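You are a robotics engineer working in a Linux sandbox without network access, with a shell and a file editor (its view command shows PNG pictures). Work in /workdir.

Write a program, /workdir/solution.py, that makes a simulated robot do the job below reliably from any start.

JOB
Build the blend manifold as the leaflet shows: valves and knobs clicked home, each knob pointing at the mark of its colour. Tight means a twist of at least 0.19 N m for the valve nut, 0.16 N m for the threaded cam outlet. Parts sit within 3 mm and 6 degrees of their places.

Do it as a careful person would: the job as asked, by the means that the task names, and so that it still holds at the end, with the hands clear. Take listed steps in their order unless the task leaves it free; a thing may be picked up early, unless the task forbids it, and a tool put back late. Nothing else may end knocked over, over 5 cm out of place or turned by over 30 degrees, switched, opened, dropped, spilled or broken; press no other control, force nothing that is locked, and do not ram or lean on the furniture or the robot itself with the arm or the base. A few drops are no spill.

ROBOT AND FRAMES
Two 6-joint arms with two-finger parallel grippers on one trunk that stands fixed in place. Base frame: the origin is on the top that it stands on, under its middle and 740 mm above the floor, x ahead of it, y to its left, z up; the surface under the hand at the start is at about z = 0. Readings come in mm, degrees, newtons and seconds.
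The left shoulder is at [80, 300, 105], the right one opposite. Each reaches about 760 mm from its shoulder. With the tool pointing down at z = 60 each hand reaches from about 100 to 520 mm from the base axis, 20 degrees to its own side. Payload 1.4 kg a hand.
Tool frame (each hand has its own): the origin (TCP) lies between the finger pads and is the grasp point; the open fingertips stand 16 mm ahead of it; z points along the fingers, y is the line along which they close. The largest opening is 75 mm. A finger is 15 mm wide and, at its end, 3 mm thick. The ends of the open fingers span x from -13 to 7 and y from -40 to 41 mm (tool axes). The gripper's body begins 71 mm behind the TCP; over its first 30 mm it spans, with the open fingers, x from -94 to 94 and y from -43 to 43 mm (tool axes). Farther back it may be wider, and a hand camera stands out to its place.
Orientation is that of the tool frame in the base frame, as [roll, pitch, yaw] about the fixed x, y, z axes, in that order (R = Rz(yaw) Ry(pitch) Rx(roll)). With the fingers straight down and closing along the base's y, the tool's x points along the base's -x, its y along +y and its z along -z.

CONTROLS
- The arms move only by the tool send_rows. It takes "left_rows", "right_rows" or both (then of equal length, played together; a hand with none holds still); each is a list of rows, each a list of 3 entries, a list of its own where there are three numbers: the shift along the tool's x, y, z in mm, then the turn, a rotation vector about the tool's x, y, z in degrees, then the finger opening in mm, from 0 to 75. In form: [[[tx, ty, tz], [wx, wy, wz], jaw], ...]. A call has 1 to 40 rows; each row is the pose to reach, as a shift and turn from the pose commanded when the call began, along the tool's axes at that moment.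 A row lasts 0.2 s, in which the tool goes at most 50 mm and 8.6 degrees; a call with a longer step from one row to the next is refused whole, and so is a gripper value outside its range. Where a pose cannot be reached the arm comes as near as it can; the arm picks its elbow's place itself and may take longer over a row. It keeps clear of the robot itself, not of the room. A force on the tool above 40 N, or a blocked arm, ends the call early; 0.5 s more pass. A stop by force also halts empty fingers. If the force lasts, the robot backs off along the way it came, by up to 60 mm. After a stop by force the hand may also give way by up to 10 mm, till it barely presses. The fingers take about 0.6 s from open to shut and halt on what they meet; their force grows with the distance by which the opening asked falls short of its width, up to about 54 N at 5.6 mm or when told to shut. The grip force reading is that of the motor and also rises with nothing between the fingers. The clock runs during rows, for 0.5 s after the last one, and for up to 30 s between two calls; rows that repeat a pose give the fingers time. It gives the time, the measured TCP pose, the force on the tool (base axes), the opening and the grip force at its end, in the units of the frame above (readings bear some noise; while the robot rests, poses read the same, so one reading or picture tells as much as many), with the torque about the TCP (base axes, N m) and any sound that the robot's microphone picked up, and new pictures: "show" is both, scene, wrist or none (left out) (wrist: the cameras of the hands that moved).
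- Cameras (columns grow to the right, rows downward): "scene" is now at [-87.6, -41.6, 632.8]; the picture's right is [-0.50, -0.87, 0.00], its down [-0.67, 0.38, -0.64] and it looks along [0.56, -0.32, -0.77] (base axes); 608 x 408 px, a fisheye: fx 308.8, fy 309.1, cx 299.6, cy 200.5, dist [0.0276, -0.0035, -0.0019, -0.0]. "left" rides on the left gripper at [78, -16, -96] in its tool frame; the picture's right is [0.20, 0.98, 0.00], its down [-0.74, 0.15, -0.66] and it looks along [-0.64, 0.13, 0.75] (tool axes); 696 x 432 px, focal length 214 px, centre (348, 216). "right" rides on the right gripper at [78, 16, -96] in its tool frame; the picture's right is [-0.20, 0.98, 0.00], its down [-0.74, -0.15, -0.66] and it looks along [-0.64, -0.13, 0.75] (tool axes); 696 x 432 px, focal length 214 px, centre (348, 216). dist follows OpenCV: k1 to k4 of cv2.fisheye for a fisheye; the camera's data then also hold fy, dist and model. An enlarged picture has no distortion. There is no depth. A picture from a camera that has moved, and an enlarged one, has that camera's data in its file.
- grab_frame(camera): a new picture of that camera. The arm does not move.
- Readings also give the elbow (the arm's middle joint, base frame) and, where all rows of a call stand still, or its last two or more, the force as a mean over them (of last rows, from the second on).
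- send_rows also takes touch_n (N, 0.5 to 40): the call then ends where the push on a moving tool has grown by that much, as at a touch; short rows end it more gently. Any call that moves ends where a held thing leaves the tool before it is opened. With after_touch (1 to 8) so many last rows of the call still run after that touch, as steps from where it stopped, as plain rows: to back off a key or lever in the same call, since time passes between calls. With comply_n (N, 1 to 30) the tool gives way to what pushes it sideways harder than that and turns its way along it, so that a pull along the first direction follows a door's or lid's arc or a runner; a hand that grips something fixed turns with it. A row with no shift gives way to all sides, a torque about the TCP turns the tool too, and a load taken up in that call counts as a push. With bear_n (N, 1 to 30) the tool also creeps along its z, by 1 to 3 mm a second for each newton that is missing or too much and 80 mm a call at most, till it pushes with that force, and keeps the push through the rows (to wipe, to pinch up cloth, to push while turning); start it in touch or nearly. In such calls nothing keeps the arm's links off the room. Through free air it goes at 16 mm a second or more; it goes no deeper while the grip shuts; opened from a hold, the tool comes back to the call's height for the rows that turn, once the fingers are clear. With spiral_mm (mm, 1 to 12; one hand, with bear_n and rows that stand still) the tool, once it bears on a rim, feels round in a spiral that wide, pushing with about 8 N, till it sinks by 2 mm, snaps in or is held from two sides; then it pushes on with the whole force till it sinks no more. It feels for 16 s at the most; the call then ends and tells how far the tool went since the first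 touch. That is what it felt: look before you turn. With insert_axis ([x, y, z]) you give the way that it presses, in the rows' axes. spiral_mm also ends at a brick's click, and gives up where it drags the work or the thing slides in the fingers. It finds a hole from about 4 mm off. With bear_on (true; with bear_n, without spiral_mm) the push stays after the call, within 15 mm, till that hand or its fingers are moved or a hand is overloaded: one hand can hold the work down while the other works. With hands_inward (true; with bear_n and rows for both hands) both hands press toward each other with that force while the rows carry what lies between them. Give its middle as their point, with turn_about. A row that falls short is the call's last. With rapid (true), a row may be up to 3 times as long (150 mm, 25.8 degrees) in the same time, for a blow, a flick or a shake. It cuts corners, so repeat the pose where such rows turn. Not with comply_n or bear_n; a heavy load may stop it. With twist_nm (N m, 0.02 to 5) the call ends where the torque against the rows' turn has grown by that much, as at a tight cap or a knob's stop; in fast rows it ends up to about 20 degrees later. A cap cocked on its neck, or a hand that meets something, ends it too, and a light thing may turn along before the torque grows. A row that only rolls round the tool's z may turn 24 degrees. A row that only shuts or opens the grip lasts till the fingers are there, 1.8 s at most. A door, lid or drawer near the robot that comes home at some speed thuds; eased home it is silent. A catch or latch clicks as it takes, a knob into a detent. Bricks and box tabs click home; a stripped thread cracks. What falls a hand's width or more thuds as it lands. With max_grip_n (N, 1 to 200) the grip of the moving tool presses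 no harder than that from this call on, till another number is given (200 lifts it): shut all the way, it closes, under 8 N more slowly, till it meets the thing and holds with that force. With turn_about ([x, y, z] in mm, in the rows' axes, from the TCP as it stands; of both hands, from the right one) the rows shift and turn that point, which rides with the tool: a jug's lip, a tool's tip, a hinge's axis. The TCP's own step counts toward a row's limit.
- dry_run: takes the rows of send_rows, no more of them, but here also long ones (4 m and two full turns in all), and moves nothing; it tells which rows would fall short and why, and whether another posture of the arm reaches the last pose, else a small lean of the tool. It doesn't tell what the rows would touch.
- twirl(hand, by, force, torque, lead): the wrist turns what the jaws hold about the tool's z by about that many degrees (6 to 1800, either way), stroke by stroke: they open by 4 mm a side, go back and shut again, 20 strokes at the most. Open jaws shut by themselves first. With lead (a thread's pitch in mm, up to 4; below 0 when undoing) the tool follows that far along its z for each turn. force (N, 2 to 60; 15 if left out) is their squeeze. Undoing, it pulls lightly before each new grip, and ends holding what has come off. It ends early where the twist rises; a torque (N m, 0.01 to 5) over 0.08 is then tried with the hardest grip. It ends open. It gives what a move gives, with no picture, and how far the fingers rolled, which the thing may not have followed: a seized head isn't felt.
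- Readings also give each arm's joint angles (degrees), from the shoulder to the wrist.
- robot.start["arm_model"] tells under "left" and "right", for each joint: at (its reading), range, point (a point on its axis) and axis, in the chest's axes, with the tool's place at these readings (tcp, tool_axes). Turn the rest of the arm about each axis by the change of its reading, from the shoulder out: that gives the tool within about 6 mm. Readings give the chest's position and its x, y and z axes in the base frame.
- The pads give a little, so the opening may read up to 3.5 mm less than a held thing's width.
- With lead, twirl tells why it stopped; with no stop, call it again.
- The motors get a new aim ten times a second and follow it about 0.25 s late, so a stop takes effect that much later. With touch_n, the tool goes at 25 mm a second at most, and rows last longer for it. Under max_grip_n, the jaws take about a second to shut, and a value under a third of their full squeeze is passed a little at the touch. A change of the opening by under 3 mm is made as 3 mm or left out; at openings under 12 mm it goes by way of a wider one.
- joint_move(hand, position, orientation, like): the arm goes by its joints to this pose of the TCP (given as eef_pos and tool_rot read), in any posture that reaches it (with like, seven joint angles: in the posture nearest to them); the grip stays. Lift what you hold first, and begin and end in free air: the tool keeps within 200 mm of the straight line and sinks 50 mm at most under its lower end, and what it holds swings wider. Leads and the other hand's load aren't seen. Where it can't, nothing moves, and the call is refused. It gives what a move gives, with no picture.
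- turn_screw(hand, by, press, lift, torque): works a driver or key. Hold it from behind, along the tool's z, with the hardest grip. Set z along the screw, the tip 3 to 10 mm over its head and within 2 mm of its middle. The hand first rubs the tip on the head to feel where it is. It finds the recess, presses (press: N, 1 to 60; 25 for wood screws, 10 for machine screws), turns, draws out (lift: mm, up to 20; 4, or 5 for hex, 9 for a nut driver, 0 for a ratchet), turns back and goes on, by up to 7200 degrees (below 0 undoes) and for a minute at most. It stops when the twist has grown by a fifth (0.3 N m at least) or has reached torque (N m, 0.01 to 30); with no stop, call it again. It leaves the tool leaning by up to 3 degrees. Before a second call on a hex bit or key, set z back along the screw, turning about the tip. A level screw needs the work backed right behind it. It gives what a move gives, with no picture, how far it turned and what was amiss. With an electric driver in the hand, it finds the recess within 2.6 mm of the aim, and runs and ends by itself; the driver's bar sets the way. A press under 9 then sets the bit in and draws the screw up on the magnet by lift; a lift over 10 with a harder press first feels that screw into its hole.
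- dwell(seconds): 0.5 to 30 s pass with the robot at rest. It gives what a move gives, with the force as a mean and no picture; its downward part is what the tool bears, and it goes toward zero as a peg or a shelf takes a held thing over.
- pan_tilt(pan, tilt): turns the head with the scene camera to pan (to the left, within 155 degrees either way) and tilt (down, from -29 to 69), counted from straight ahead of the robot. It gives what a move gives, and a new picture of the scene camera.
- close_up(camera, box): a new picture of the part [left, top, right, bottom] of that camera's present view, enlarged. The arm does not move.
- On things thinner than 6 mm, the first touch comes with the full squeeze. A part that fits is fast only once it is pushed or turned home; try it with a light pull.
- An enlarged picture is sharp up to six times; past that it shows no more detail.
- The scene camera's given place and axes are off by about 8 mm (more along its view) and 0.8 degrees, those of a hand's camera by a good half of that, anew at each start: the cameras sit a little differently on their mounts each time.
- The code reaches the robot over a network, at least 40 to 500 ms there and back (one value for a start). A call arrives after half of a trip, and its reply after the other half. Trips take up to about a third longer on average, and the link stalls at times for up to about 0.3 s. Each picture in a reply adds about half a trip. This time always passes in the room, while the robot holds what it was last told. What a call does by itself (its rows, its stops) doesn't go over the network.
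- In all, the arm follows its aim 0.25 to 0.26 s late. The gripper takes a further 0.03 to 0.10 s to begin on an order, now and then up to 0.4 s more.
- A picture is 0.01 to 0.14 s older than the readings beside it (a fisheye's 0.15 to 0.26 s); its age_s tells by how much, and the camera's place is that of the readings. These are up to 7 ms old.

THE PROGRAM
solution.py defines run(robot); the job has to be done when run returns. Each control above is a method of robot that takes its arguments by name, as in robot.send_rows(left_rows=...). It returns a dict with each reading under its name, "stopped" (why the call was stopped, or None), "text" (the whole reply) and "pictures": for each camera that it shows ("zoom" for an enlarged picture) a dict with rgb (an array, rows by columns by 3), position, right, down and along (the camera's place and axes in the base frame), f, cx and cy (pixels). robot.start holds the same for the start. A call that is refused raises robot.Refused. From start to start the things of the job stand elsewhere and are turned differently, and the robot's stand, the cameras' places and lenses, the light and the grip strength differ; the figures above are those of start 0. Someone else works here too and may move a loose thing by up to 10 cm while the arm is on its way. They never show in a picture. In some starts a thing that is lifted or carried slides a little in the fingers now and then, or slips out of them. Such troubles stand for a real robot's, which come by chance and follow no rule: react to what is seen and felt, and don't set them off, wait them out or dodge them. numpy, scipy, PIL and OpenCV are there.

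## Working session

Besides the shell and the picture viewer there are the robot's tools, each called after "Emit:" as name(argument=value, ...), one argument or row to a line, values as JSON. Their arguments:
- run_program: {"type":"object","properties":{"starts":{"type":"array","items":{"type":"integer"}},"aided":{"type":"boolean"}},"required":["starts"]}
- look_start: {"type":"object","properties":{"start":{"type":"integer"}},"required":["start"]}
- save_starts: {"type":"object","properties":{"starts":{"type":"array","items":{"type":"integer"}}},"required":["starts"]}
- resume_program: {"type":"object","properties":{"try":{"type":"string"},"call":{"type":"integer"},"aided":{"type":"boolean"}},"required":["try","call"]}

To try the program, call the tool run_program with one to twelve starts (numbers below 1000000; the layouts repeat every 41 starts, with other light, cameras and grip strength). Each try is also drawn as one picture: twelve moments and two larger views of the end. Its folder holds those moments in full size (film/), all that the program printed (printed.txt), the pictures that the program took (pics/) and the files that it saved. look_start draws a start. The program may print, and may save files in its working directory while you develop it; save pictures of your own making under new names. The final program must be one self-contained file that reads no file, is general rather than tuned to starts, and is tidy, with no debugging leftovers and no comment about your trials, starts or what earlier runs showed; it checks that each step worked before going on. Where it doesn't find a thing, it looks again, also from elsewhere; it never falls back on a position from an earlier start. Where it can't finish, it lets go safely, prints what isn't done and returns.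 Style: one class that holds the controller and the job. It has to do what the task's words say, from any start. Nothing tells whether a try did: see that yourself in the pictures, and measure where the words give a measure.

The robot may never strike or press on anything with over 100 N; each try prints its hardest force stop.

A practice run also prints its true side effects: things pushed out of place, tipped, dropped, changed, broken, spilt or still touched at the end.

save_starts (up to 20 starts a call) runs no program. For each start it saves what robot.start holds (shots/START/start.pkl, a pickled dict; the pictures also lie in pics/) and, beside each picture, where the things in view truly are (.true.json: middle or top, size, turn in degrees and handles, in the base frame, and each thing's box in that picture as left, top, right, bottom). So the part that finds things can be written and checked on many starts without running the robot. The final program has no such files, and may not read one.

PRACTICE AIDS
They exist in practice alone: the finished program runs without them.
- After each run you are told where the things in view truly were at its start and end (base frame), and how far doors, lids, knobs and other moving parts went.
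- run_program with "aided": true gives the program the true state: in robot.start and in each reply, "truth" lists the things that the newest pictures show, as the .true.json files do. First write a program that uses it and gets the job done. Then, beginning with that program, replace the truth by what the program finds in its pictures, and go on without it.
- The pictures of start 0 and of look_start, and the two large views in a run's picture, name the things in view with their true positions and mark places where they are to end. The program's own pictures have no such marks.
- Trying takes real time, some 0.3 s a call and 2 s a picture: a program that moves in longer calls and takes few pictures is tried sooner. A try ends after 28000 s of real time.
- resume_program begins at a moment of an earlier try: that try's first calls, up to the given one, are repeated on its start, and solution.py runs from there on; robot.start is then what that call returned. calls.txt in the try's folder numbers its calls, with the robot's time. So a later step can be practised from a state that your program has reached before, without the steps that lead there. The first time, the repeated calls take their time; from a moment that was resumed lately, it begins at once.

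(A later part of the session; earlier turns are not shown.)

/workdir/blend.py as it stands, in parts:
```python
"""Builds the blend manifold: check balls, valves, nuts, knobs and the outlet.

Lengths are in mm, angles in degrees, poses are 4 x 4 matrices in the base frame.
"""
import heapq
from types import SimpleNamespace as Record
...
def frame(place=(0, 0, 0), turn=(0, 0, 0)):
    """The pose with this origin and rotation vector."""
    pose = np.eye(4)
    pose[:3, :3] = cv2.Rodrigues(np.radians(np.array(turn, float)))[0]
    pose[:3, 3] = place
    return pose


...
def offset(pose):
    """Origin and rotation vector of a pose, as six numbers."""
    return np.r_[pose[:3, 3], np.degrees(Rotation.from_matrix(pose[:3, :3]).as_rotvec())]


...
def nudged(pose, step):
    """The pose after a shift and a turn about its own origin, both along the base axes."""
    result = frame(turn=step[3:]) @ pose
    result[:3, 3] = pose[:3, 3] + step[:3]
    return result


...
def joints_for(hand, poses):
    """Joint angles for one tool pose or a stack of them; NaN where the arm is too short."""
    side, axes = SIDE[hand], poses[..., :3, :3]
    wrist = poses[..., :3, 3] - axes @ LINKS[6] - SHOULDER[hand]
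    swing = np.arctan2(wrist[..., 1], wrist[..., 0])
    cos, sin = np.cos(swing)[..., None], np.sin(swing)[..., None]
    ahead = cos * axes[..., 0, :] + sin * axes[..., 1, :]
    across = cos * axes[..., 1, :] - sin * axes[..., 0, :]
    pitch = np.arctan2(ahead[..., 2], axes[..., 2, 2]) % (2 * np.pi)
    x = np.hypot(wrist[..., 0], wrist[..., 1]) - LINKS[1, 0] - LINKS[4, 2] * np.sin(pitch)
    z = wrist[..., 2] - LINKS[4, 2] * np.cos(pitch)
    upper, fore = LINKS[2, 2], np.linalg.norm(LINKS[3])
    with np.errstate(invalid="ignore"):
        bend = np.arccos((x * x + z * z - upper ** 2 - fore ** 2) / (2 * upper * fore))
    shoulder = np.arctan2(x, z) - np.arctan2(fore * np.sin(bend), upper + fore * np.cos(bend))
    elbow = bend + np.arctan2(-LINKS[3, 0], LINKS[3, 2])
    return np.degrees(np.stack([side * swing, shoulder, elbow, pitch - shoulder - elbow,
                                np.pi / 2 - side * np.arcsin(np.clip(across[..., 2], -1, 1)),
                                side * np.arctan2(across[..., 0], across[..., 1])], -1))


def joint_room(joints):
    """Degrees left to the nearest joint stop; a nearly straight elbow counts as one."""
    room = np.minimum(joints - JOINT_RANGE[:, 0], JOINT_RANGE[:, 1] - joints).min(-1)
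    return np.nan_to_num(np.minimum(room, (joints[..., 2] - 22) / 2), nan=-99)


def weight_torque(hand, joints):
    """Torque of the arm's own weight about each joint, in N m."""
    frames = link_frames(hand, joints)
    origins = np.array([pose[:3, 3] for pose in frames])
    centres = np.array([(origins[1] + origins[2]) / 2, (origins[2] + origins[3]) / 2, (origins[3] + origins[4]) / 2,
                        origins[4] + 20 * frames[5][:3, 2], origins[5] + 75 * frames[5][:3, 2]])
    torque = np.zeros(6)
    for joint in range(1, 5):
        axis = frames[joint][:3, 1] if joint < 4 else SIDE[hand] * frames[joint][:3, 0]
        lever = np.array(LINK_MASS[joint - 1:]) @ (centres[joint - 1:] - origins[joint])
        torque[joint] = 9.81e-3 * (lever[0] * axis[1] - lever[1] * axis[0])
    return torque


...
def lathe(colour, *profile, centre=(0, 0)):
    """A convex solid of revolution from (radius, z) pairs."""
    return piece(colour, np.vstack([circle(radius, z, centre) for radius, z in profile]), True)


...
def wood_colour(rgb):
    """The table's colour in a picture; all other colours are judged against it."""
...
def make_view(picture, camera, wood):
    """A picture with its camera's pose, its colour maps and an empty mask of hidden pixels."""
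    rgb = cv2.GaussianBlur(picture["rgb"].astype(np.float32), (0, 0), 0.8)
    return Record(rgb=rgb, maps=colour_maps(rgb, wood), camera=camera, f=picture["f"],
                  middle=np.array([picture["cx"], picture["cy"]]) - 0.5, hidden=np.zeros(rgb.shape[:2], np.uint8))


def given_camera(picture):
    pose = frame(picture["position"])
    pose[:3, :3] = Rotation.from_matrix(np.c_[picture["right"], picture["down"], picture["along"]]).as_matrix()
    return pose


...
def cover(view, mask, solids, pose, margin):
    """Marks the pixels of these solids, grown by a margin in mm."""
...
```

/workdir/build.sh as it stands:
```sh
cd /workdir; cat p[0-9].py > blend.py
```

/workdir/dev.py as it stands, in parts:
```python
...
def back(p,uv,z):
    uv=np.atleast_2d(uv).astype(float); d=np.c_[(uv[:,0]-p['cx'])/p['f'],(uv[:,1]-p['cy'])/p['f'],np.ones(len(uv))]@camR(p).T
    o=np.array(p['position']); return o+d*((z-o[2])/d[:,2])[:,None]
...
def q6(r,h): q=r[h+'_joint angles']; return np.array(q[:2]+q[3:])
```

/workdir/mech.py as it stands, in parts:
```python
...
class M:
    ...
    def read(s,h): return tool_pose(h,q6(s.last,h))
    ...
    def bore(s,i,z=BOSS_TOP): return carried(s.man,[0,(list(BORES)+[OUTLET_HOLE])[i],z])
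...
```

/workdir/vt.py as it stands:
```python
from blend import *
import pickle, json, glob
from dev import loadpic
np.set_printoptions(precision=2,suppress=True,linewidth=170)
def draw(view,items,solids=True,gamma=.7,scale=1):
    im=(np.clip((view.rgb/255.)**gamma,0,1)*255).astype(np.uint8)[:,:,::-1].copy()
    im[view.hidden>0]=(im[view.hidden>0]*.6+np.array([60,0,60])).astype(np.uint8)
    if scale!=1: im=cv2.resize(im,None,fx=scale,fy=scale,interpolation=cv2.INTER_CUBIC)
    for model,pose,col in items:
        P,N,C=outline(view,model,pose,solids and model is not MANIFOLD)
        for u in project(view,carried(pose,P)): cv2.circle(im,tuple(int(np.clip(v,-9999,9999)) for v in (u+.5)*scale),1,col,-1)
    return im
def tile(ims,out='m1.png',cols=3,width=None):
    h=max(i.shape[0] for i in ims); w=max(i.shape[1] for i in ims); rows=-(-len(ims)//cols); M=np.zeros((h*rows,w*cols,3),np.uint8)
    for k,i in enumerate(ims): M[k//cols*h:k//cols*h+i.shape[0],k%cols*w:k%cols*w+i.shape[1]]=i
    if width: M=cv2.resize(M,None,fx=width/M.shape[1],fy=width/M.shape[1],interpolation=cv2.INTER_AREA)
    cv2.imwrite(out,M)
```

View /workdir/m1.png

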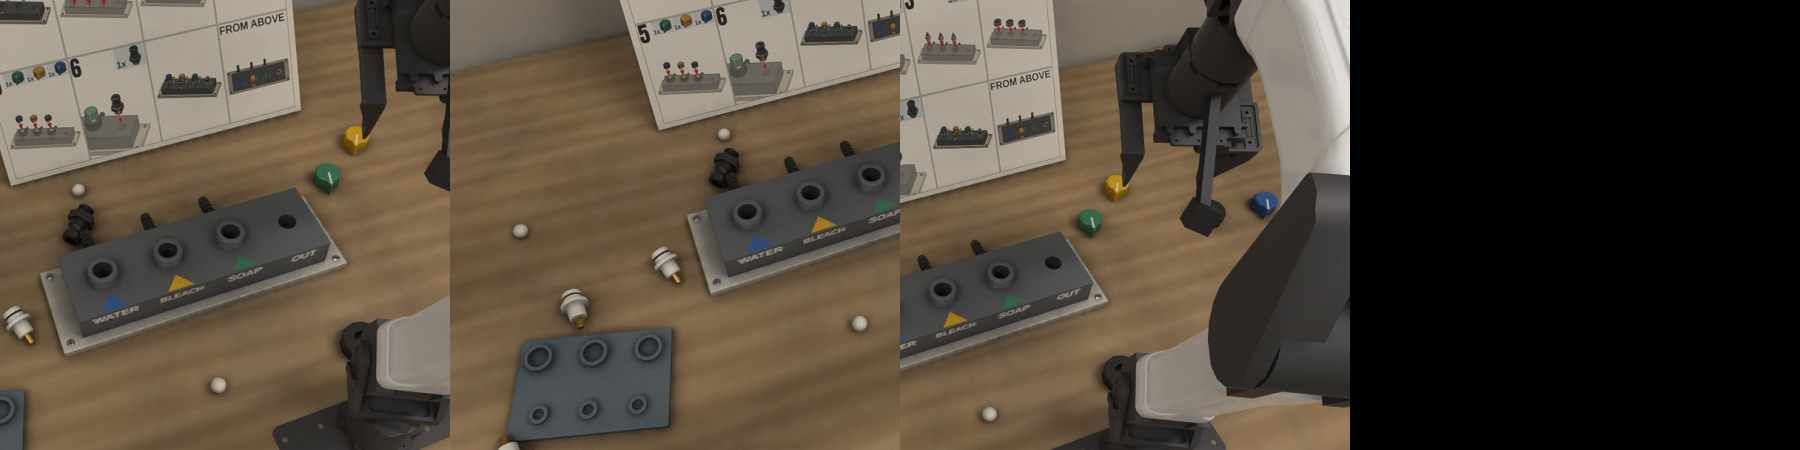

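```bash
cd /workdir && cp p1.py p1_old.py.txt && cat > p1.py <<'E'
"""Builds the blend manifold: check balls, valves, nuts, knobs and the outlet.

Lengths are in mm, angles in degrees, poses are 4 x 4 matrices in the base frame.
Things are found by fitting their shapes to pictures. The arms are calibrated on the manifold.
"""
from functools import lru_cache
from types import SimpleNamespace as Record

import cv2
import numpy as np
from scipy.optimize import least_squares
from scipy.spatial import ConvexHull
from scipy.spatial.transform import Rotation

# ---------------------------------------------------------------- geometry

UP = np.array([0.0, 0.0, 1.0])


def frame(place=(0, 0, 0), turn=(0, 0, 0)):
    """The pose with this origin and rotation vector."""
    pose = np.eye(4)
    pose[:3, :3] = cv2.Rodrigues(np.radians(np.array(turn, float)))[0]
    pose[:3, 3] = place
    return pose


def turned(axis, angles):
    """Turns about the axis "x", "y" or "z", for one angle or a stack of them."""
    first, second = {"x": (1, 2), "y": (2, 0), "z": (0, 1)}[axis]
    poses = np.tile(np.eye(4), np.shape(angles) + (1, 1))
    poses[..., first, first] = poses[..., second, second] = np.cos(np.radians(angles))
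    poses[..., second, first] = np.sin(np.radians(angles))
    poses[..., first, second] = -poses[..., second, first]
    return poses


def inverse(pose):
    return np.linalg.inv(pose)


def offset(pose):
    """Origin and rotation vector of a pose, as six numbers."""
    return np.concatenate([pose[..., :3, 3], Rotation.from_matrix(pose[..., :3, :3]).as_rotvec(degrees=True)], -1)


def carried(pose, points):
    """Points of the pose's own frame, given in the frame that it stands in."""
    origin = pose[..., :3, 3] if np.ndim(points) == 1 else pose[..., None, :3, 3]
    return np.asarray(points, float) @ np.swapaxes(pose[..., :3, :3], -1, -2) + origin


def shifted(pose, shift):
    result = pose.copy()
    result[..., :3, 3] += shift
    return result


def nudged(pose, step):
    """The pose after a shift and a turn about its own origin, both along the base axes."""
    result = frame(turn=step[3:]) @ pose
    result[:3, 3] = pose[:3, 3] + step[:3]
    return result


def posed(place, heading=0, tilt=0):
    """Pose of a thing whose z leans by tilt toward heading."""
    return frame(place) @ turned("z", heading) @ turned("y", tilt)


def tilt_of(pose):
    return np.degrees(np.arccos(np.clip(pose[..., 2, 2], -1, 1)))


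def heading_of(vector):
    return np.degrees(np.arctan2(vector[1], vector[0]))


def wrapped(angle):
    return (angle + 180) % 360 - 180


def distance(a, b):
    return float(np.linalg.norm(np.asarray(a) - b))


# ---------------------------------------------------------------- shapes

def circle(radius, z, centre=(0, 0), count=32):
    angle = np.arange(count) * 2 * np.pi / count
    return np.c_[centre[0] + radius * np.cos(angle), centre[1] + radius * np.sin(angle), np.full(count, float(z))]


def piece(colour, points):
    """The convex hull of these points, in one colour."""
    return Record(colour=colour, points=np.array(points, float))


def lathe(colour, *profile, centre=(0, 0), count=32):
    """A convex solid of revolution from (radius, z) pairs."""
    return piece(colour, np.vstack([circle(radius, z, centre, count) for radius, z in profile]))


def prism(colour, corners, zs):
    return piece(colour, [(x, y, z) for x, y in corners for z in zs])


def block(colour, xs, ys, zs):
    return prism(colour, [(x, y) for x in xs for y in ys], zs)


def shape(solids, prints=()):
    """Solids, and prints: flat pieces that lie on them and face along the shape's z."""
    return Record(solids=list(solids), prints=list(prints), points=np.vstack([solid.points for solid in solids]))


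def skin(solids, spacing):
    """Points spread over the edges of these solids."""
    points = []
    for solid in solids:
        for triangle in solid.points[ConvexHull(solid.points).simplices]:
            for start, end in zip(triangle, np.roll(triangle, 1, 0)):
                points.append(np.linspace(start, end, int(distance(start, end) / spacing) + 2))
    points = np.vstack(points)
    return points[np.unique(np.round(points / spacing), axis=0, return_index=True)[1]]


def knob_shape(colour):
    return shape([lathe(colour, (15.3, -9.5), (15.3, 8.5), (14.3, 9.5)),
                  prism(colour, [(24.5, 0), (11, 7), (11, -7)], (-9.5, 9.5))],
                 [block("white", (2, 20), (-1.2, 1.2), (9.7,))])


COLOURS = ("blue", "yellow", "green")
LATITUDES = np.radians(np.arange(-84, 85, 12))
PARTS = {
    "ball": shape([lathe("white", *zip(8 * np.cos(LATITUDES), 8 * np.sin(LATITUDES)))]),
    "valve": shape([lathe("white", (8.7, -22.5), (9.9, -21.3), (9.9, -8.5)),
                    lathe("white", (14, -8.5), (14, -4.7)),
                    lathe("white", (8.7, -4.7), (8.7, 9.5), (7.7, 10.5)),
                    lathe("brass", (3.9, 10.5), (3.9, 21.5), (3, 22.5))]),
    "nut": shape([lathe("black", (20.7, -9), (20.7, 8.3), (19.8, 9))], [lathe("any", (9.2, 9))]),
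    "outlet": shape([lathe("black", (8.8, -25), (10, -23.5), (10, -12.5)),
                     lathe("black", (15.8, -12.5), (15.8, -2)),
                     lathe("black", (11.8, -2), (11.8, 7)),
                     lathe("black", (9.5, 7), (9.5, 17)),
                     lathe("black", (11.8, 17), (11.8, 23.5), (10.5, 25))]),
    **{colour: knob_shape(colour) for colour in COLOURS},
}

# The manifold's frame lies on the table; x points away from the marks, y toward the blue bore.
BLOCK_TOP, BOSS_TOP = 46.0, 61.5
BORES = (112.5, 37.5, -37.5)
OUTLET_HOLE = -110.2
MANIFOLD = shape(
    [block("plate", (-56, 56), (-168, 178), (0, 5)), block("grey", (-45.1, 45.1), (-142.9, 152.3), (4, BLOCK_TOP))]
    + [lathe("grey", (15.5, BLOCK_TOP), (15.5, BOSS_TOP), centre=(0, y)) for y in BORES]
    + [block("black", (45, 78), (y - 7, y + 7), (18, 34)) for y in BORES],
    [block("grey", (-45.1, 45.1), (-142.9, 152.3), (BLOCK_TOP,))]
    + [prism(colour, [(-24.5, y), (-42.9, y + 15.4), (-42.9, y - 15.4)], (BLOCK_TOP,))
       for colour, y in zip(COLOURS, BORES)]
    + [lathe("hole", (10.37, BOSS_TOP - 1.7), centre=(0, y)) for y in BORES]
    + [lathe("hole", (10.26, BLOCK_TOP), centre=(0, OUTLET_HOLE))])
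BOARD_TOP = 9.0
BOARD = shape([block("board", (-52, 52), (-78, 78), (0, BOARD_TOP))]
              + [lathe("board", (radius, BOARD_TOP), (radius, top), centre=(x, y))
                 for x, radius, top in ((26, 15, 17), (-24, 10, 14)) for y in (-52, 0, 52)])
# The leaflet's frame lies under the middle of its front edge; x points to its back.
LEAFLET = shape([piece("white", [(x, y, z) for x, z in ((0, 0), (97, 265), (193, 0)) for y in (-210, 210)])])

# ---------------------------------------------------------------- the robot

HANDS = ("left", "right")
SIDE = {"left": -1, "right": 1}
SHOULDER = {"left": np.array([60.0, 300.0, 105.0]), "right": np.array([60.0, -300.0, 105.0])}
JOINT_RANGE = np.array([[-148, 173], [-88, 118], [2, 175], [-88, 88], [20, 160], [-118, 118]], float)
LINKS = np.array([[0, 0, 0], [20, 0, 0], [0, 0, 264], [-60, 0, 245], [0, 0, 73.9], [0, 0, 0], [44.1, 0, 166.3]])
LINK_MASS = (1.3, 1.0, 0.45, 0.4, 0.55)
SAG = np.array([0, 0.08, 0.1, 0.4, -0.3, 0])
TUCKED = np.array([0, -10, 95, 80, 90, 0.0])
PARKED = np.array([-140, 35, 45, 80, 90, 0.0])
DOWNWARD = np.diag([-1.0, 1, -1, 1])

# A finger's sections in the tool frame: z, the x of its slanted side, and its thickness.
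FINGER = ((16, -5.5, 2), (0, -18, 4.5), (-22, -38, 10), (-39, -59, 17), (-52, -90, 24), (-69, -94, 24))
PALM = [block("black", (-94, 7), (-43, 43), (-88, -69)), block("black", (-92, -70), (-15, 15), (-108, -88)),
        lathe("black", (30, -145), (30, -88), centre=(-44, 0), count=8)]
LINK_SOLIDS = (
    [lathe("black", (42, -105), (52, -40), (52, 35), count=8)],
    [block("white", (-36, 36), (-42, 42), (-36, 300))],
    [block("black", (-92, 36), (-42, 42), (-36, 70)), block("white", (-92, -28), (-32, 32), (70, 275))],
    [block("black", (-45, 45), (-35, 35), (-30, 105))],
    [block("black", (-60, 45), (-33, 33), (-33, 33))])
STAND = ([lathe("black", (65, 0), (65, 640), centre=(-110, 0), count=12)]
         + [block("black", (22, 98), (y - 101, y + 101), (0, 20)) for y in (-300, 300)])


def fingers(jaw):
    return [piece("black", [(x, side * (jaw / 2 + y), z) for z, slant, thickness in sections
                            for x in (slant, 6.5) for y in (0, thickness)])
            for sections in zip(FINGER, FINGER[1:]) for side in (-1, 1)]


def camera_solids(hand):
    middle = 16 * SIDE[hand]
    return [piece("black", [(x, middle + y, z) for x, z in ((80, -127), (100, -108), (85, -91), (64, -108))
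                            for y in (-17, 17)]),
            block("black", (-17, 80), (-8, 8) + np.array(middle / 2), (-131, -112))]


@lru_cache(maxsize=None)
def hand_points(hand, jaw):
    """Points on the gripper in the tool frame, and the room that each of them should keep."""
    points = np.vstack([skin(fingers(jaw)[:2], 5), skin(fingers(jaw)[2:], 14), skin(PALM + camera_solids(hand), 22)])
    return points, np.clip((16 - points[:, 2]) / 10, 0, 9)


LINK_POINTS = [skin(solids, 45) for solids in LINK_SOLIDS]


def link_frames(hand, joints):
    """Poses of the six links and of the tool, for one set of joint angles or a stack of them."""
    angles = np.moveaxis(np.asarray(joints, float), -1, 0)
    side = SIDE[hand]
    turns = (turned("z", side * angles[0]), *turned("y", angles[1:4]),
             turned("x", side * (angles[4] - 90)), turned("z", side * angles[5]), np.eye(4))
    pose, frames = frame(SHOULDER[hand]), []
    for link, turn in zip(LINKS, turns):
        pose = pose @ shifted(turn, link)
        frames.append(pose)
    return frames


def tool_pose(hand, joints):
    return link_frames(hand, joints)[-1]


def joints_for(hand, poses):
    """Joint angles for one tool pose or a stack of them; NaN where the arm is too short."""
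    side, axes = SIDE[hand], poses[..., :3, :3]
    wrist = poses[..., :3, 3] - axes @ LINKS[6] - SHOULDER[hand]
    swing = np.arctan2(wrist[..., 1], wrist[..., 0])
    cos, sin = np.cos(swing)[..., None], np.sin(swing)[..., None]
    ahead = cos * axes[..., 0, :] + sin * axes[..., 1, :]
    across = cos * axes[..., 1, :] - sin * axes[..., 0, :]
    pitch = np.arctan2(ahead[..., 2], axes[..., 2, 2]) % (2 * np.pi)
    x = np.hypot(wrist[..., 0], wrist[..., 1]) - LINKS[1, 0] - LINKS[4, 2] * np.sin(pitch)
    z = wrist[..., 2] - LINKS[4, 2] * np.cos(pitch)
    upper, fore = LINKS[2, 2], np.linalg.norm(LINKS[3])
    with np.errstate(invalid="ignore"):
        bend = np.arccos((x * x + z * z - upper ** 2 - fore ** 2) / (2 * upper * fore))
    shoulder = np.arctan2(x, z) - np.arctan2(fore * np.sin(bend), upper + fore * np.cos(bend))
    elbow = bend + np.arctan2(-LINKS[3, 0], LINKS[3, 2])
    return np.degrees(np.stack([side * swing, shoulder, elbow, pitch - shoulder - elbow,
                                np.pi / 2 - side * np.arcsin(np.clip(across[..., 2], -1, 1)),
                                side * np.arctan2(across[..., 0], across[..., 1])], -1))


def joint_room(joints):
    """Degrees left to the nearest joint stop; a nearly straight elbow counts as one."""
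    room = np.minimum(joints - JOINT_RANGE[:, 0], JOINT_RANGE[:, 1] - joints).min(-1)
    return np.nan_to_num(np.minimum(room, (joints[..., 2] - 22) / 2), nan=-99)


def weight_torque(hand, joints):
    """Torque of the arm's own weight about each joint, in N m."""
    frames = link_frames(hand, np.nan_to_num(joints))
    origins = [pose[..., :3, 3] for pose in frames]
    forward = frames[5][..., :3, 2]
    centres = [(origins[n] + origins[n + 1]) / 2 for n in (1, 2, 3)] + [origins[4] + n * forward for n in (20, 75)]
    torque = np.zeros(np.shape(joints))
    for joint in range(1, 5):
        axis = frames[joint][..., :3, 1] if joint < 4 else SIDE[hand] * frames[joint][..., :3, 0]
        lever = sum(mass * (centre - origins[joint]) for mass, centre in zip(LINK_MASS[joint - 1:], centres[joint - 1:]))
        torque[..., joint] = 9.81e-3 * np.cross(axis, -lever)[..., 2]
    return torque
E
cat > t15.py <<'E'
import sys; sys.path.insert(0,'/workdir')
import importlib.util, numpy as np
from importlib.machinery import SourceFileLoader
old=SourceFileLoader('old','p1_old.py.txt').load_module()
import p1
q=np.array([20,30,80,50,70,40.])
for h in p1.HANDS:
    print(abs(old.tool_pose(h,q)-p1.tool_pose(h,q)).max(), old.weight_torque(h,q), p1.weight_torque(h,np.array([q,q]))[1], len(p1.hand_points(h,30)[0]),[len(x) for x in p1.LINK_POINTS])
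    print(p1.tool_pose(h,p1.TUCKED)[:3,3],p1.tool_pose(h,p1.PARKED)[:3,3])
E
python t15.py; python - <<'E'
import pickle,numpy as np
for n in range(0,30,2):
    s=pickle.load(open(f'/workdir/shots/{n}/start.pkl','rb')); p=s['pictures']['scene']
    print(n,p['position'],s['head pan, tilt'],round(p['f']),p['rgb'].shape,s['pictures']['left']['f'],s['pictures']['left']['rgb'].shape,s['left_eef_pos'],s['right_eef_pos'])
E
```

```text
0.0 [0.         9.06977978 5.12027378 0.44662094 0.15527901 0.        ] [0.         9.06977978 5.12027378 0.44662094 0.15527901 0.        ] 323 [34, 66, 65, 34, 26]
[292.56624326 300.         202.68478229] [-279.35461024  584.75232829  182.09115257]
0.0 [0.         9.06977978 5.12027378 0.44662094 0.15527901 0.        ] [0.         9.06977978 5.12027378 0.44662094 0.15527901 0.        ] 323 [34, 66, 65, 34, 26]
[ 292.56624326 -300.          202.68478229] [-279.35461024 -584.75232829  182.09115257]
0 [-87.6 -41.6 632.8] [-29.8, 50.2] 309 (408, 608, 3) 213.6 (432, 696, 3) [399.0, 297.2, 124.0] [292.0, -432.9, 131.1]
2 [-92.1 -27.8 620.9] [-22.3, 58.9] 309 (408, 608, 3) 213.6 (432, 696, 3) [399.4, 296.9, 118.7] [398.8, -298.1, 131.1]
4 [-100.5    4.4  609.4] [4.2, 68.8] 309 (408, 608, 3) 213.6 (432, 696, 3) [398.2, 297.3, 131.6] [399.0, -297.6, 130.8]
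6 [-95.3   0.7 613.2] [0.6, 65.3] 309 (408, 608, 3) 213.6 (432, 696, 3) [399.2, 297.4, 122.1] [399.7, -297.7, 131.0]
8 [-108.7  -30.4  609.4] [-30.7, 68.8] 309 (408, 608, 3) 213.6 (432, 696, 3) [399.2, 297.8, 123.4] [397.1, -297.3, 131.3]
10 [-79.6   5.9 629. ] [4.2, 52.8] 309 (408, 608, 3) 213.6 (432, 696, 3) [397.6, 297.5, 132.1] [399.0, -297.5, 131.2]
12 [-85.8 -21.5 624.3] [-16.1, 56.0] 309 (408, 608, 3) 213.6 (432, 696, 3) [400.0, 297.2, 116.1] [398.3, -297.5, 131.3]
14 [-95.7 -14.  614.1] [-12.3, 64.5] 309 (408, 608, 3) 213.6 (432, 696, 3) [398.0, 297.1, 132.0] [398.7, -297.7, 131.0]
16 [-80.8 -48.8 648.5] [-31.6, 40.0] 309 (408, 608, 3) 213.6 (432, 696, 3) [398.2, 297.3, 132.1] [397.8, -297.4, 131.2]
18 [-101.2   -9.9  609.4] [-9.6, 68.8] 309 (408, 608, 3) 213.6 (432, 696, 3) [399.7, 297.4, 118.6] [398.0, -297.3, 130.8]
20 [-86.7 -47.5 638.4] [-32.9, 46.5] 309 (408, 608, 3) 213.6 (432, 696, 3) [398.0, 297.5, 134.3] [398.3, -297.7, 131.1]
22 [-97.8 -23.7 614.8] [-20.9, 63.9] 309 (408, 608, 3) 213.6 (432, 696, 3) [398.5, 297.0, 131.5] [399.5, -297.3, 130.9]
24 [-80.9  11.1 628.1] [8.0, 53.5] 309 (408, 608, 3) 213.6 (432, 696, 3) [398.8, 296.9, 124.1] [399.1, -297.8, 130.9]
26 [-106.8  -31.2  610.8] [-30.3, 67.4] 309 (408, 608, 3) 213.6 (432, 696, 3) [398.1, 297.2, 135.5] [399.3, -297.5, 131.0]
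28 [-69.5 -25.6 650.6] [-15.8, 38.7] 309 (408, 608, 3) 213.6 (432, 696, 3) [399.4, 297.1, 123.9] [398.5, -297.4, 131.0]
```

```bash
cd /workdir && sed -i 's/spun(/turned("z", /' p2.py && cat > p5.py <<'E'


# ---------------------------------------------------------------- the controller and the job

class Setback(Exception):
    """A step went wrong in a way that a fresh look and another try may mend."""


class ManifoldBuilder:
    def __init__(self, robot):
        self.robot = robot
        self.reading = dict(robot.start)
        self.aim = {hand: tool_pose(hand, self.read_joints(hand)) for hand in HANDS}
        self.jaw = {hand: 75.0 for hand in HANDS}
        self.mount = {hand: inverse(self.aim[hand]) @ given_camera(robot.start["pictures"][hand]) for hand in HANDS}
        self.errors = {camera: np.zeros(18) for camera in (*HANDS, "scene")}
        self.clicked = False

    # ------------------------------------------------------------ readings

    def call(self, control, **arguments):
        reply = getattr(self.robot, control)(**arguments)
        self.reading.update(reply)
        self.clicked |= any(line.startswith("heard") and ("snap" in line or "click" in line)
                            for line in reply["text"].splitlines())
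        return reply

    def read_joints(self, hand):
        return np.delete(self.reading[hand + "_joint angles"], 2)

    def true_joints(self, hand, joints):
        errors = self.errors[hand]
        return joints + errors[6:12] + (SAG + errors[12:]) * weight_torque(hand, joints)

    def joints_to_ask(self, hand, joints):
        return 2 * joints - self.true_joints(hand, joints)

    def tool(self, hand):
        return tool_pose(hand, self.true_joints(hand, self.read_joints(hand)))

    # ------------------------------------------------------------ motion

    def send(self, hand, poses, **options):
        """Runs the tool through poses as the motors count them; tells why it stopped early, if it did."""
        while len(poses):
            rows = offset(inverse(self.aim[hand]) @ np.array(poses[:40]))
            rows = rows[:np.argmax(np.r_[np.linalg.norm(rows[:, 3:], axis=1) > 165, True])]
            arguments = {hand + "_rows": [[row[:3].tolist(), row[3:].tolist(), float(self.jaw[hand])] for row in rows]}
            stopped = self.call("send_rows", **arguments, **options)["stopped"]
            self.aim[hand], poses = poses[len(rows) - 1], poses[len(rows):]
            reached = tool_pose(hand, self.read_joints(hand))
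            if stopped or "bear_n" in options:
                self.aim[hand] = reached
                return stopped
            if not len(poses) and abs(self.reading[hand + "_contact_force"][2]) < 4:
                lag = offset(inverse(self.aim[hand]) @ reached).reshape(2, 3)
                excess = np.clip(1 - np.array([1.2, 0.6]) / (np.linalg.norm(lag, axis=1) + 1e-9), 0, 1)
                self.aim[hand] = self.aim[hand] @ frame(*(lag * excess[:, None]))
        return None

    def run_joints(self, hand, stations):
        """Moves through these joint angles, as the motors count them."""
        path = joint_path(hand, [joints_for(hand, self.aim[hand]), *stations])
        stopped = self.send(hand, tool_pose(hand, np.vstack([path, path[-1]])))
        if stopped:
            raise Setback("a move was stopped: " + stopped)
E
cat >> p1.py <<'E'


def joint_path(hand, stations):
    """Joint angles that lead through the stations in steps that one row can take."""
    path = []
    for start, end in zip(stations, stations[1:]):
        poses = tool_pose(hand, np.linspace(start, end, 9))
        steps = np.linalg.norm(offset(inverse(poses[:-1]) @ poses[1:]).reshape(-1, 2, 3), axis=2)
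        path.append(np.linspace(start, end, int(8 * (steps / (38, 7.5)).max()) + 2)[1:])
    return np.vstack(path)
E
sh build.sh; cat > solution.py <<'E'
import sys; sys.path.insert(0,'/workdir')
from blend import *
import pickle
def run(robot):
    b=ManifoldBuilder(robot); L=[]
    def rec(p,cam,tag): L.append(dict(p,cam=cam,tag=tag,read={k:v for k,v in b.reading.items() if k not in('pictures','text','arm_model')},mount=b.mount))
    for h in HANDS:
        t=TUCKED.copy(); t[0]=b.read_joints(h)[0]; t2=TUCKED.copy(); t2[0]=-60
        b.run_joints(h,[t,t2])
        rec(robot.grab_frame(camera=h)['pictures'][h],h,'wide')
        rec(robot.close_up(camera=h,box=[228,150,468,299])['pictures']['zoom'],h,'jaw75')
        t2[0]=PARKED[0]
        b.run_joints(h,[t2,PARKED])
    for X,w in [((400,-170),380),((190,170),200),((470,130),200),((190,-200),200),((470,-230),200),((150,-570),200),((450,-560),200)]:
        d=np.r_[X,0]-(-90,0,630)
        p=b.call('pan_tilt',pan=float(heading_of(d)),tilt=float(min(68,np.degrees(np.arctan2(630,np.hypot(*d[:2]))))))['pictures']['scene']; rec(p,'scene','fish')
        rec(robot.close_up(camera='scene',box=[int(v) for v in (304-w/2,204-w/2,304+w/2,204+w/2)])['pictures']['zoom'],'scene','zoom')
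    pickle.dump(L,open('log.pkl','wb'))
E
```

```text
(no output)
```

Emit:
run_program(
  starts=[0,2,4,15,16,22,24,25],
)

```text
start 0: the program ran to its end; ended at 33 s after 22 calls; force stops 0; side effects: none; picture: runs/026_start0/film.png
truly, at the start (base frame, mm): check ball middle [476.0, 63.0, 8.0], turned -139.0 degrees; metering valve middle [304.0, 201.0, 14.0], turned 130.0 degrees; valve nut middle [337.0, -437.0, 9.0], turned 37.0 degrees; blue knob middle [281.0, -708.0, 10.0], turned 76.0 degrees; metering valve middle [411.0, 132.0, 14.0], turned -174.0 degrees; valve nut middle [423.0, -329.0, 9.0], turned 15.0 degrees; yellow knob middle [194.0, -427.0, 10.0], turned 56.0 degrees; metering valve middle [301.0, 74.0, 23.0], turned -61.0 degrees; valve nut middle [242.0, -505.0, 9.0], turned -99.0 degrees; green knob middle [340.0, -527.0, 10.0], turned 165.0 degrees; threaded cam outlet middle [391.0, 203.0, 14.0], turned 97.0 degrees; manifold parts board middle [253.0, 111.0, 9.0], turned -95.0 degrees; leaflet middle [581.0, -203.0, 133.0], turned -90.0 degrees
truly, at the end (base frame, mm): check ball middle [388.0, -2.0, 8.0], turned 64.0 degrees; check ball middle [476.0, 63.0, 8.0], turned -139.0 degrees; check ball middle [246.0, -10.0, 8.0], turned -83.0 degrees; metering valve middle [304.0, 201.0, 14.0], turned 130.0 degrees; valve nut middle [337.0, -437.0, 9.0], turned 37.0 degrees; blue knob middle [281.0, -708.0, 10.0], turned 76.0 degrees; metering valve middle [411.0, 132.0, 14.0], turned -174.0 degrees; valve nut middle [423.0, -329.0, 9.0], turned 15.0 degrees; yellow knob middle [194.0, -427.0, 10.0], turned 56.0 degrees; metering valve middle [301.0, 74.0, 23.0], turned -61.0 degrees; valve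 nut middle [242.0, -505.0, 9.0], turned -99.0 degrees; green knob middle [340.0, -527.0, 10.0], turned 165.0 degrees; threaded cam outlet middle [391.0, 203.0, 14.0], turned 97.0 degrees

start 2: the program ran to its end; ended at 27 s after 22 calls; force stops 0; side effects: none; picture: runs/026_start2/film.png
truly, at the start (base frame, mm): check ball middle [472.0, 177.0, 8.0], turned -136.0 degrees; check ball middle [288.0, 203.0, 22.0], turned 12.0 degrees; check ball middle [464.0, -46.0, 8.0], turned -146.0 degrees; metering valve middle [322.0, 151.0, 23.0], turned -114.0 degrees; blue knob middle [276.0, -647.0, 10.0], turned -68.0 degrees; metering valve middle [461.0, 72.0, 14.0], turned 87.0 degrees; valve nut middle [200.0, -333.0, 9.0], turned -88.0 degrees; yellow knob middle [439.0, -376.0, 10.0], turned -142.0 degrees; metering valve middle [362.0, 31.0, 16.0], turned 170.0 degrees; valve nut middle [466.0, -494.0, 9.0], turned -95.0 degrees; green knob middle [369.0, -456.0, 10.0], turned -174.0 degrees; threaded cam outlet middle [74.0, 141.0, 14.0], turned 99.0 degrees; manifold parts board middle [325.0, 160.0, 9.0], turned -89.0 degrees; leaflet middle [631.0, -131.0, 133.0], turned -87.0 degrees
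truly, at the end (base frame, mm): check ball middle [472.0, 177.0, 8.0], turned -136.0 degrees; check ball middle [288.0, 203.0, 22.0], turned 12.0 degrees; metering valve middle [322.0, 151.0, 23.0], turned -114.0 degrees; valve nut middle [209.0, -425.0, 9.0], turned -72.0 degrees; blue knob middle [276.0, -647.0, 10.0], turned -68.0 degrees; metering valve middle [461.0, 72.0, 14.0], turned 87.0 degrees; valve nut middle [200.0, -333.0, 9.0], turned -88.0 degrees; yellow knob middle [439.0, -376.0, 10.0], turned -142.0 degrees; metering valve middle [362.0, 31.0, 16.0], turned 170.0 degrees; valve nut middle [466.0, -494.0, 9.0], turned -95.0 degrees; green knob middle [369.0, -456.0, 10.0], turned -174.0 degrees; threaded cam outlet middle [74.0, 141.0, 14.0], turned 99.0 degrees

start 4: the program ran to its end; ended at 27 s after 22 calls; force stops 0; side effects: none; picture: runs/026_start4/film.png
truly, at the start (base frame, mm): check ball middle [428.0, 139.0, 17.0], turned 17.0 degrees; check ball middle [438.0, -46.0, 8.0], turned 60.0 degrees; check ball middle [374.0, -72.0, 8.0], turned 135.0 degrees; metering valve middle [201.0, 225.0, 14.0], turned 2.0 degrees; valve nut middle [553.0, -395.0, 9.0], turned -126.0 degrees; blue knob middle [190.0, -534.0, 10.0], turned -129.0 degrees; metering valve middle [432.0, 182.0, 20.0], turned 34.0 degrees; valve nut middle [368.0, -344.0, 9.0], turned 35.0 degrees; yellow knob middle [470.0, -363.0, 10.0], turned -43.0 degrees; metering valve middle [218.0, 44.0, 14.0], turned -1.0 degrees; valve nut middle [510.0, -521.0, 9.0], turned -55.0 degrees; green knob middle [421.0, -467.0, 10.0], turned 52.0 degrees; threaded cam outlet middle [251.0, 296.0, 14.0], turned -15.0 degrees; manifold parts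 board middle [388.0, 159.0, 9.0], turned -95.0 degrees; leaflet middle [595.0, -95.0, 133.0], turned -93.0 degrees
truly, at the end (base frame, mm): check ball middle [428.0, 139.0, 17.0], turned 17.0 degrees; metering valve middle [201.0, 225.0, 14.0], turned 2.0 degrees; valve nut middle [553.0, -395.0, 9.0], turned -126.0 degrees; blue knob middle [190.0, -534.0, 10.0], turned -129.0 degrees; metering valve middle [432.0, 182.0, 20.0], turned 34.0 degrees; valve nut middle [368.0, -344.0, 9.0], turned 35.0 degrees; yellow knob middle [470.0, -363.0, 10.0], turned -43.0 degrees; metering valve middle [218.0, 44.0, 14.0], turned -1.0 degrees; valve nut middle [510.0, -521.0, 9.0], turned -55.0 degrees; green knob middle [421.0, -467.0, 10.0], turned 52.0 degrees; threaded cam outlet middle [251.0, 296.0, 14.0], turned -15.0 degrees

start 15: the program ran to its end; ended at 28 s after 22 calls; force stops 0; side effects: none; picture: runs/026_start15/film.png
truly, at the start (base frame, mm): check ball middle [157.0, 204.0, 8.0], turned 36.0 degrees; metering valve middle [238.0, 145.0, 11.0], turned -38.0 degrees; valve nut middle [323.0, -329.0, 9.0], turned 167.0 degrees; metering valve middle [274.0, 163.0, 14.0], turned 47.0 degrees; valve nut middle [689.0, -383.0, 9.0], turned -140.0 degrees; yellow knob middle [613.0, -216.0, 10.0], turned 26.0 degrees; metering valve middle [373.0, 131.0, 12.0], turned -17.0 degrees; valve nut middle [393.0, -421.0, 9.0], turned -38.0 degrees; green knob middle [690.0, -294.0, 10.0], turned 74.0 degrees; threaded cam outlet middle [384.0, 202.0, 14.0], turned 32.0 degrees; manifold parts board middle [211.0, 33.0, 9.0], turned -44.0 degrees; leaflet middle [647.0, 10.0, 133.0], turned -38.0 degrees
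truly, at the end (base frame, mm): check ball middle [158.0, -41.0, 8.0], turned -141.0 degrees; check ball middle [157.0, 204.0, 8.0], turned 36.0 degrees; metering valve middle [238.0, 145.0, 11.0], turned -38.0 degrees; valve nut middle [323.0, -329.0, 9.0], turned 167.0 degrees; blue knob middle [685.0, -473.0, 10.0], turned -116.0 degrees; metering valve middle [274.0, 163.0, 14.0], turned 47.0 degrees; valve nut middle [689.0, -383.0, 9.0], turned -140.0 degrees; yellow knob middle [613.0, -216.0, 10.0], turned 26.0 degrees; metering valve middle [373.0, 131.0, 12.0], turned -17.0 degrees; valve nut middle [393.0, -421.0, 9.0], turned -38.0 degrees; green knob middle [690.0, -294.0, 10.0], turned 74.0 degrees; threaded cam outlet middle [384.0, 202.0, 14.0], turned 32.0 degrees

start 16: the program ran to its end; ended at 36 s after 22 calls; force stops 0; side effects: none; picture: runs/026_start16/film.png
truly, at the start (base frame, mm): check ball middle [381.0, 48.0, 8.0], turned 178.0 degrees; check ball middle [515.0, 152.0, 8.0], turned -38.0 degrees; check ball middle [406.0, 241.0, 8.0], turned 35.0 degrees; metering valve middle [235.0, 165.0, 14.0], turned -9.0 degrees; valve nut middle [236.0, -123.0, 9.0], turned -51.0 degrees; blue knob middle [182.0, -460.0, 10.0], turned -159.0 degrees; metering valve middle [371.0, 133.0, 32.0], turned 102.0 degrees; valve nut middle [428.0, -498.0, 9.0], turned 38.0 degrees; yellow knob middle [449.0, -354.0, 10.0], turned 79.0 degrees; metering valve middle [329.0, 43.0, 18.0], turned -94.0 degrees; valve nut middle [256.0, -371.0, 9.0], turned -92.0 degrees; green knob middle [349.0, -373.0, 10.0], turned 91.0 degrees; threaded cam outlet middle [491.0, 74.0, 14.0], turned 69.0 degrees; leaflet middle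 [606.0, -238.0, 133.0], turned -87.0 degrees; manifold parts board middle [343.0, 128.0, 9.0], turned -78.0 degrees
truly, at the end (base frame, mm): check ball middle [381.0, 48.0, 8.0], turned 178.0 degrees; check ball middle [515.0, 152.0, 8.0], turned -38.0 degrees; check ball middle [406.0, 241.0, 8.0], turned 35.0 degrees; metering valve middle [235.0, 165.0, 14.0], turned -9.0 degrees; valve nut middle [236.0, -123.0, 9.0], turned -51.0 degrees; blue knob middle [182.0, -460.0, 10.0], turned -159.0 degrees; metering valve middle [371.0, 133.0, 32.0], turned 102.0 degrees; valve nut middle [428.0, -498.0, 9.0], turned 38.0 degrees; yellow knob middle [449.0, -354.0, 10.0], turned 79.0 degrees; metering valve middle [329.0, 43.0, 18.0], turned -94.0 degrees; valve nut middle [256.0, -371.0, 9.0], turned -92.0 degrees; green knob middle [349.0, -373.0, 10.0], turned 91.0 degrees; threaded cam outlet middle [491.0, 74.0, 14.0], turned 69.0 degrees

start 22: the program ran to its end; ended at 36 s after 22 calls; force stops 0; side effects: none; picture: runs/026_start22/film.png
truly, at the start (base frame, mm): check ball middle [362.0, -30.0, 8.0], turned -114.0 degrees; check ball middle [379.0, -145.0, 8.0], turned 21.0 degrees; metering valve middle [97.0, 8.0, 21.0], turned 124.0 degrees; valve nut middle [230.0, -649.0, 9.0], turned -159.0 degrees; blue knob middle [132.0, -661.0, 10.0], turned 75.0 degrees; metering valve middle [395.0, 28.0, 14.0], turned 39.0 degrees; valve nut middle [483.0, -621.0, 9.0], turned -156.0 degrees; yellow knob middle [264.0, -522.0, 10.0], turned -25.0 degrees; metering valve middle [200.0, -98.0, 20.0], turned -135.0 degrees; valve nut middle [407.0, -471.0, 9.0], turned 163.0 degrees; green knob middle [25.0, -441.0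, 10.0], turned 82.0 degrees; threaded cam outlet middle [551.0, -38.0, 14.0], turned 165.0 degrees; leaflet middle [598.0, -309.0, 133.0], turned -91.0 degrees; manifold parts board middle [167.0, -34.0, 9.0], turned -57.0 degrees
truly, at the end (base frame, mm): check ball middle [362.0, -30.0, 8.0], turned -114.0 degrees; metering valve middle [97.0, 8.0, 21.0], turned 124.0 degrees; valve nut middle [230.0, -649.0, 9.0], turned -159.0 degrees; blue knob middle [132.0, -661.0, 10.0], turned 75.0 degrees; metering valve middle [395.0, 28.0, 14.0], turned 39.0 degrees; valve nut middle [483.0, -621.0, 9.0], turned -156.0 degrees; yellow knob middle [264.0, -522.0, 10.0], turned -25.0 degrees; metering valve middle [200.0, -98.0, 20.0], turned -135.0 degrees; valve nut middle [407.0, -471.0, 9.0], turned 163.0 degrees; threaded cam outlet middle [551.0, -38.0, 14.0], turned 165.0 degrees

start 24: the program ran to its end; ended at 29 s after 22 calls; force stops 0; side effects: none; picture: runs/026_start24/film.png
truly, at the start (base frame, mm): check ball middle [356.0, 127.0, 8.0], turned -66.0 degrees; metering valve middle [238.0, 192.0, 14.0], turned 47.0 degrees; valve nut middle [437.0, -311.0, 9.0], turned 40.0 degrees; blue knob middle [719.0, -342.0, 10.0], turned -19.0 degrees; metering valve middle [306.0, 159.0, 14.0], turned 78.0 degrees; valve nut middle [609.0, -535.0, 9.0], turned 9.0 degrees; yellow knob middle [589.0, -144.0, 10.0], turned -169.0 degrees; metering valve middle [311.0, 34.0, 12.0], turned 108.0 degrees; valve nut middle [380.0, -355.0, 9.0], turned -84.0 degrees; green knob middle [631.0, -332.0, 10.0], turned 168.0 degrees; threaded cam outlet middle [370.0, 49.0, 14.0], turned 36.0 degrees; manifold parts board middle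 [189.0, 69.0, 9.0], turned -46.0 degrees; leaflet middle [666.0, -5.0, 133.0], turned -43.0 degrees
truly, at the end (base frame, mm): check ball middle [250.0, 125.0, 8.0], turned -111.0 degrees; check ball middle [356.0, 127.0, 8.0], turned -66.0 degrees; check ball middle [136.0, 25.0, 8.0], turned -121.0 degrees; metering valve middle [238.0, 192.0, 14.0], turned 47.0 degrees; valve nut middle [437.0, -311.0, 9.0], turned 40.0 degrees; blue knob middle [719.0, -342.0, 10.0], turned -19.0 degrees; metering valve middle [306.0, 159.0, 14.0], turned 78.0 degrees; valve nut middle [609.0, -535.0, 9.0], turned 9.0 degrees; yellow knob middle [589.0, -144.0, 10.0], turned -169.0 degrees; metering valve middle [311.0, 34.0, 12.0], turned 108.0 degrees; valve nut middle [380.0, -355.0, 9.0], turned -84.0 degrees; green knob middle [631.0, -332.0, 10.0], turned 168.0 degrees; threaded cam outlet middle [370.0, 49.0, 14.0], turned 36.0 degrees

start 25: the program ran to its end; ended at 32 s after 22 calls; force stops 0; side effects: none; picture: runs/026_start25/film.png
truly, at the start (base frame, mm): check ball middle [387.0, 198.0, 8.0], turned -129.0 degrees; metering valve middle [329.0, 172.0, 12.0], turned 160.0 degrees; valve nut middle [121.0, -104.0, 9.0], turned 155.0 degrees; blue knob middle [392.0, -621.0, 10.0], turned 31.0 degrees; metering valve middle [363.0, 103.0, 20.0], turned -6.0 degrees; valve nut middle [437.0, -318.0, 9.0], turned 124.0 degrees; yellow knob middle [430.0, -439.0, 10.0], turned 29.0 degrees; metering valve middle [407.0, 45.0, 23.0], turned -12.0 degrees; green knob middle [180.0, -547.0, 10.0], turned 111.0 degrees; threaded cam outlet middle [212.0, 191.0, 14.0], turned 24.0 degrees; manifold parts board middle [390.0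, 83.0, 9.0], turned -80.0 degrees; leaflet middle [611.0, -173.0, 133.0], turned -89.0 degrees
truly, at the end (base frame, mm): check ball middle [387.0, 198.0, 8.0], turned -129.0 degrees; check ball middle [221.0, -71.0, 8.0], turned 166.0 degrees; metering valve middle [329.0, 172.0, 12.0], turned 160.0 degrees; valve nut middle [121.0, -104.0, 9.0], turned 155.0 degrees; blue knob middle [392.0, -621.0, 10.0], turned 31.0 degrees; metering valve middle [363.0, 103.0, 20.0], turned -6.0 degrees; valve nut middle [437.0, -318.0, 9.0], turned 124.0 degrees; yellow knob middle [430.0, -439.0, 10.0], turned 29.0 degrees; metering valve middle [407.0, 45.0, 23.0], turned -12.0 degrees; valve nut middle [148.0, -370.0, 9.0], turned -81.0 degrees; green knob middle [180.0, -547.0, 10.0], turned 111.0 degrees; threaded cam outlet middle [212.0, 191.0, 14.0], turned 24.0 degrees
```

```bash
cd /workdir && cat > t16.py <<'E'
from vt import *
from dev import q6
import sys
def robot_solids(read):
    out=[(STAND,np.eye(4))]
    for h in HANDS:
        F=link_frames(h,q6(read,h)); out+=list(zip(LINK_SOLIDS,F))+[(fingers(read[h+'_width'])+PALM+camera_solids(h),F[-1])]
    return out
if __name__=='__main__':
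  ims=[]
  for n in sys.argv[1:]:
    L=pickle.load(open(f'runs/026_start{n}/log.pkl','rb'))
    Z=[e for e in L if e['tag']=='zoom']; w=wood_colour(Z[0]['rgb'])
    for e in Z:
        v=make_view(e,given_camera(e),w)
        for s,T in robot_solids(e['read']): cover(v,v.hidden,s,T,0)
        ims.append(draw(v,[],gamma=.8))
    ims.append([e for e in L if e['tag']=='fish'][3]['rgb'][:,:,::-1])
  tile(ims,cols=4,width=2000)
E
python t16.py 22
```

```text
(no output)
```

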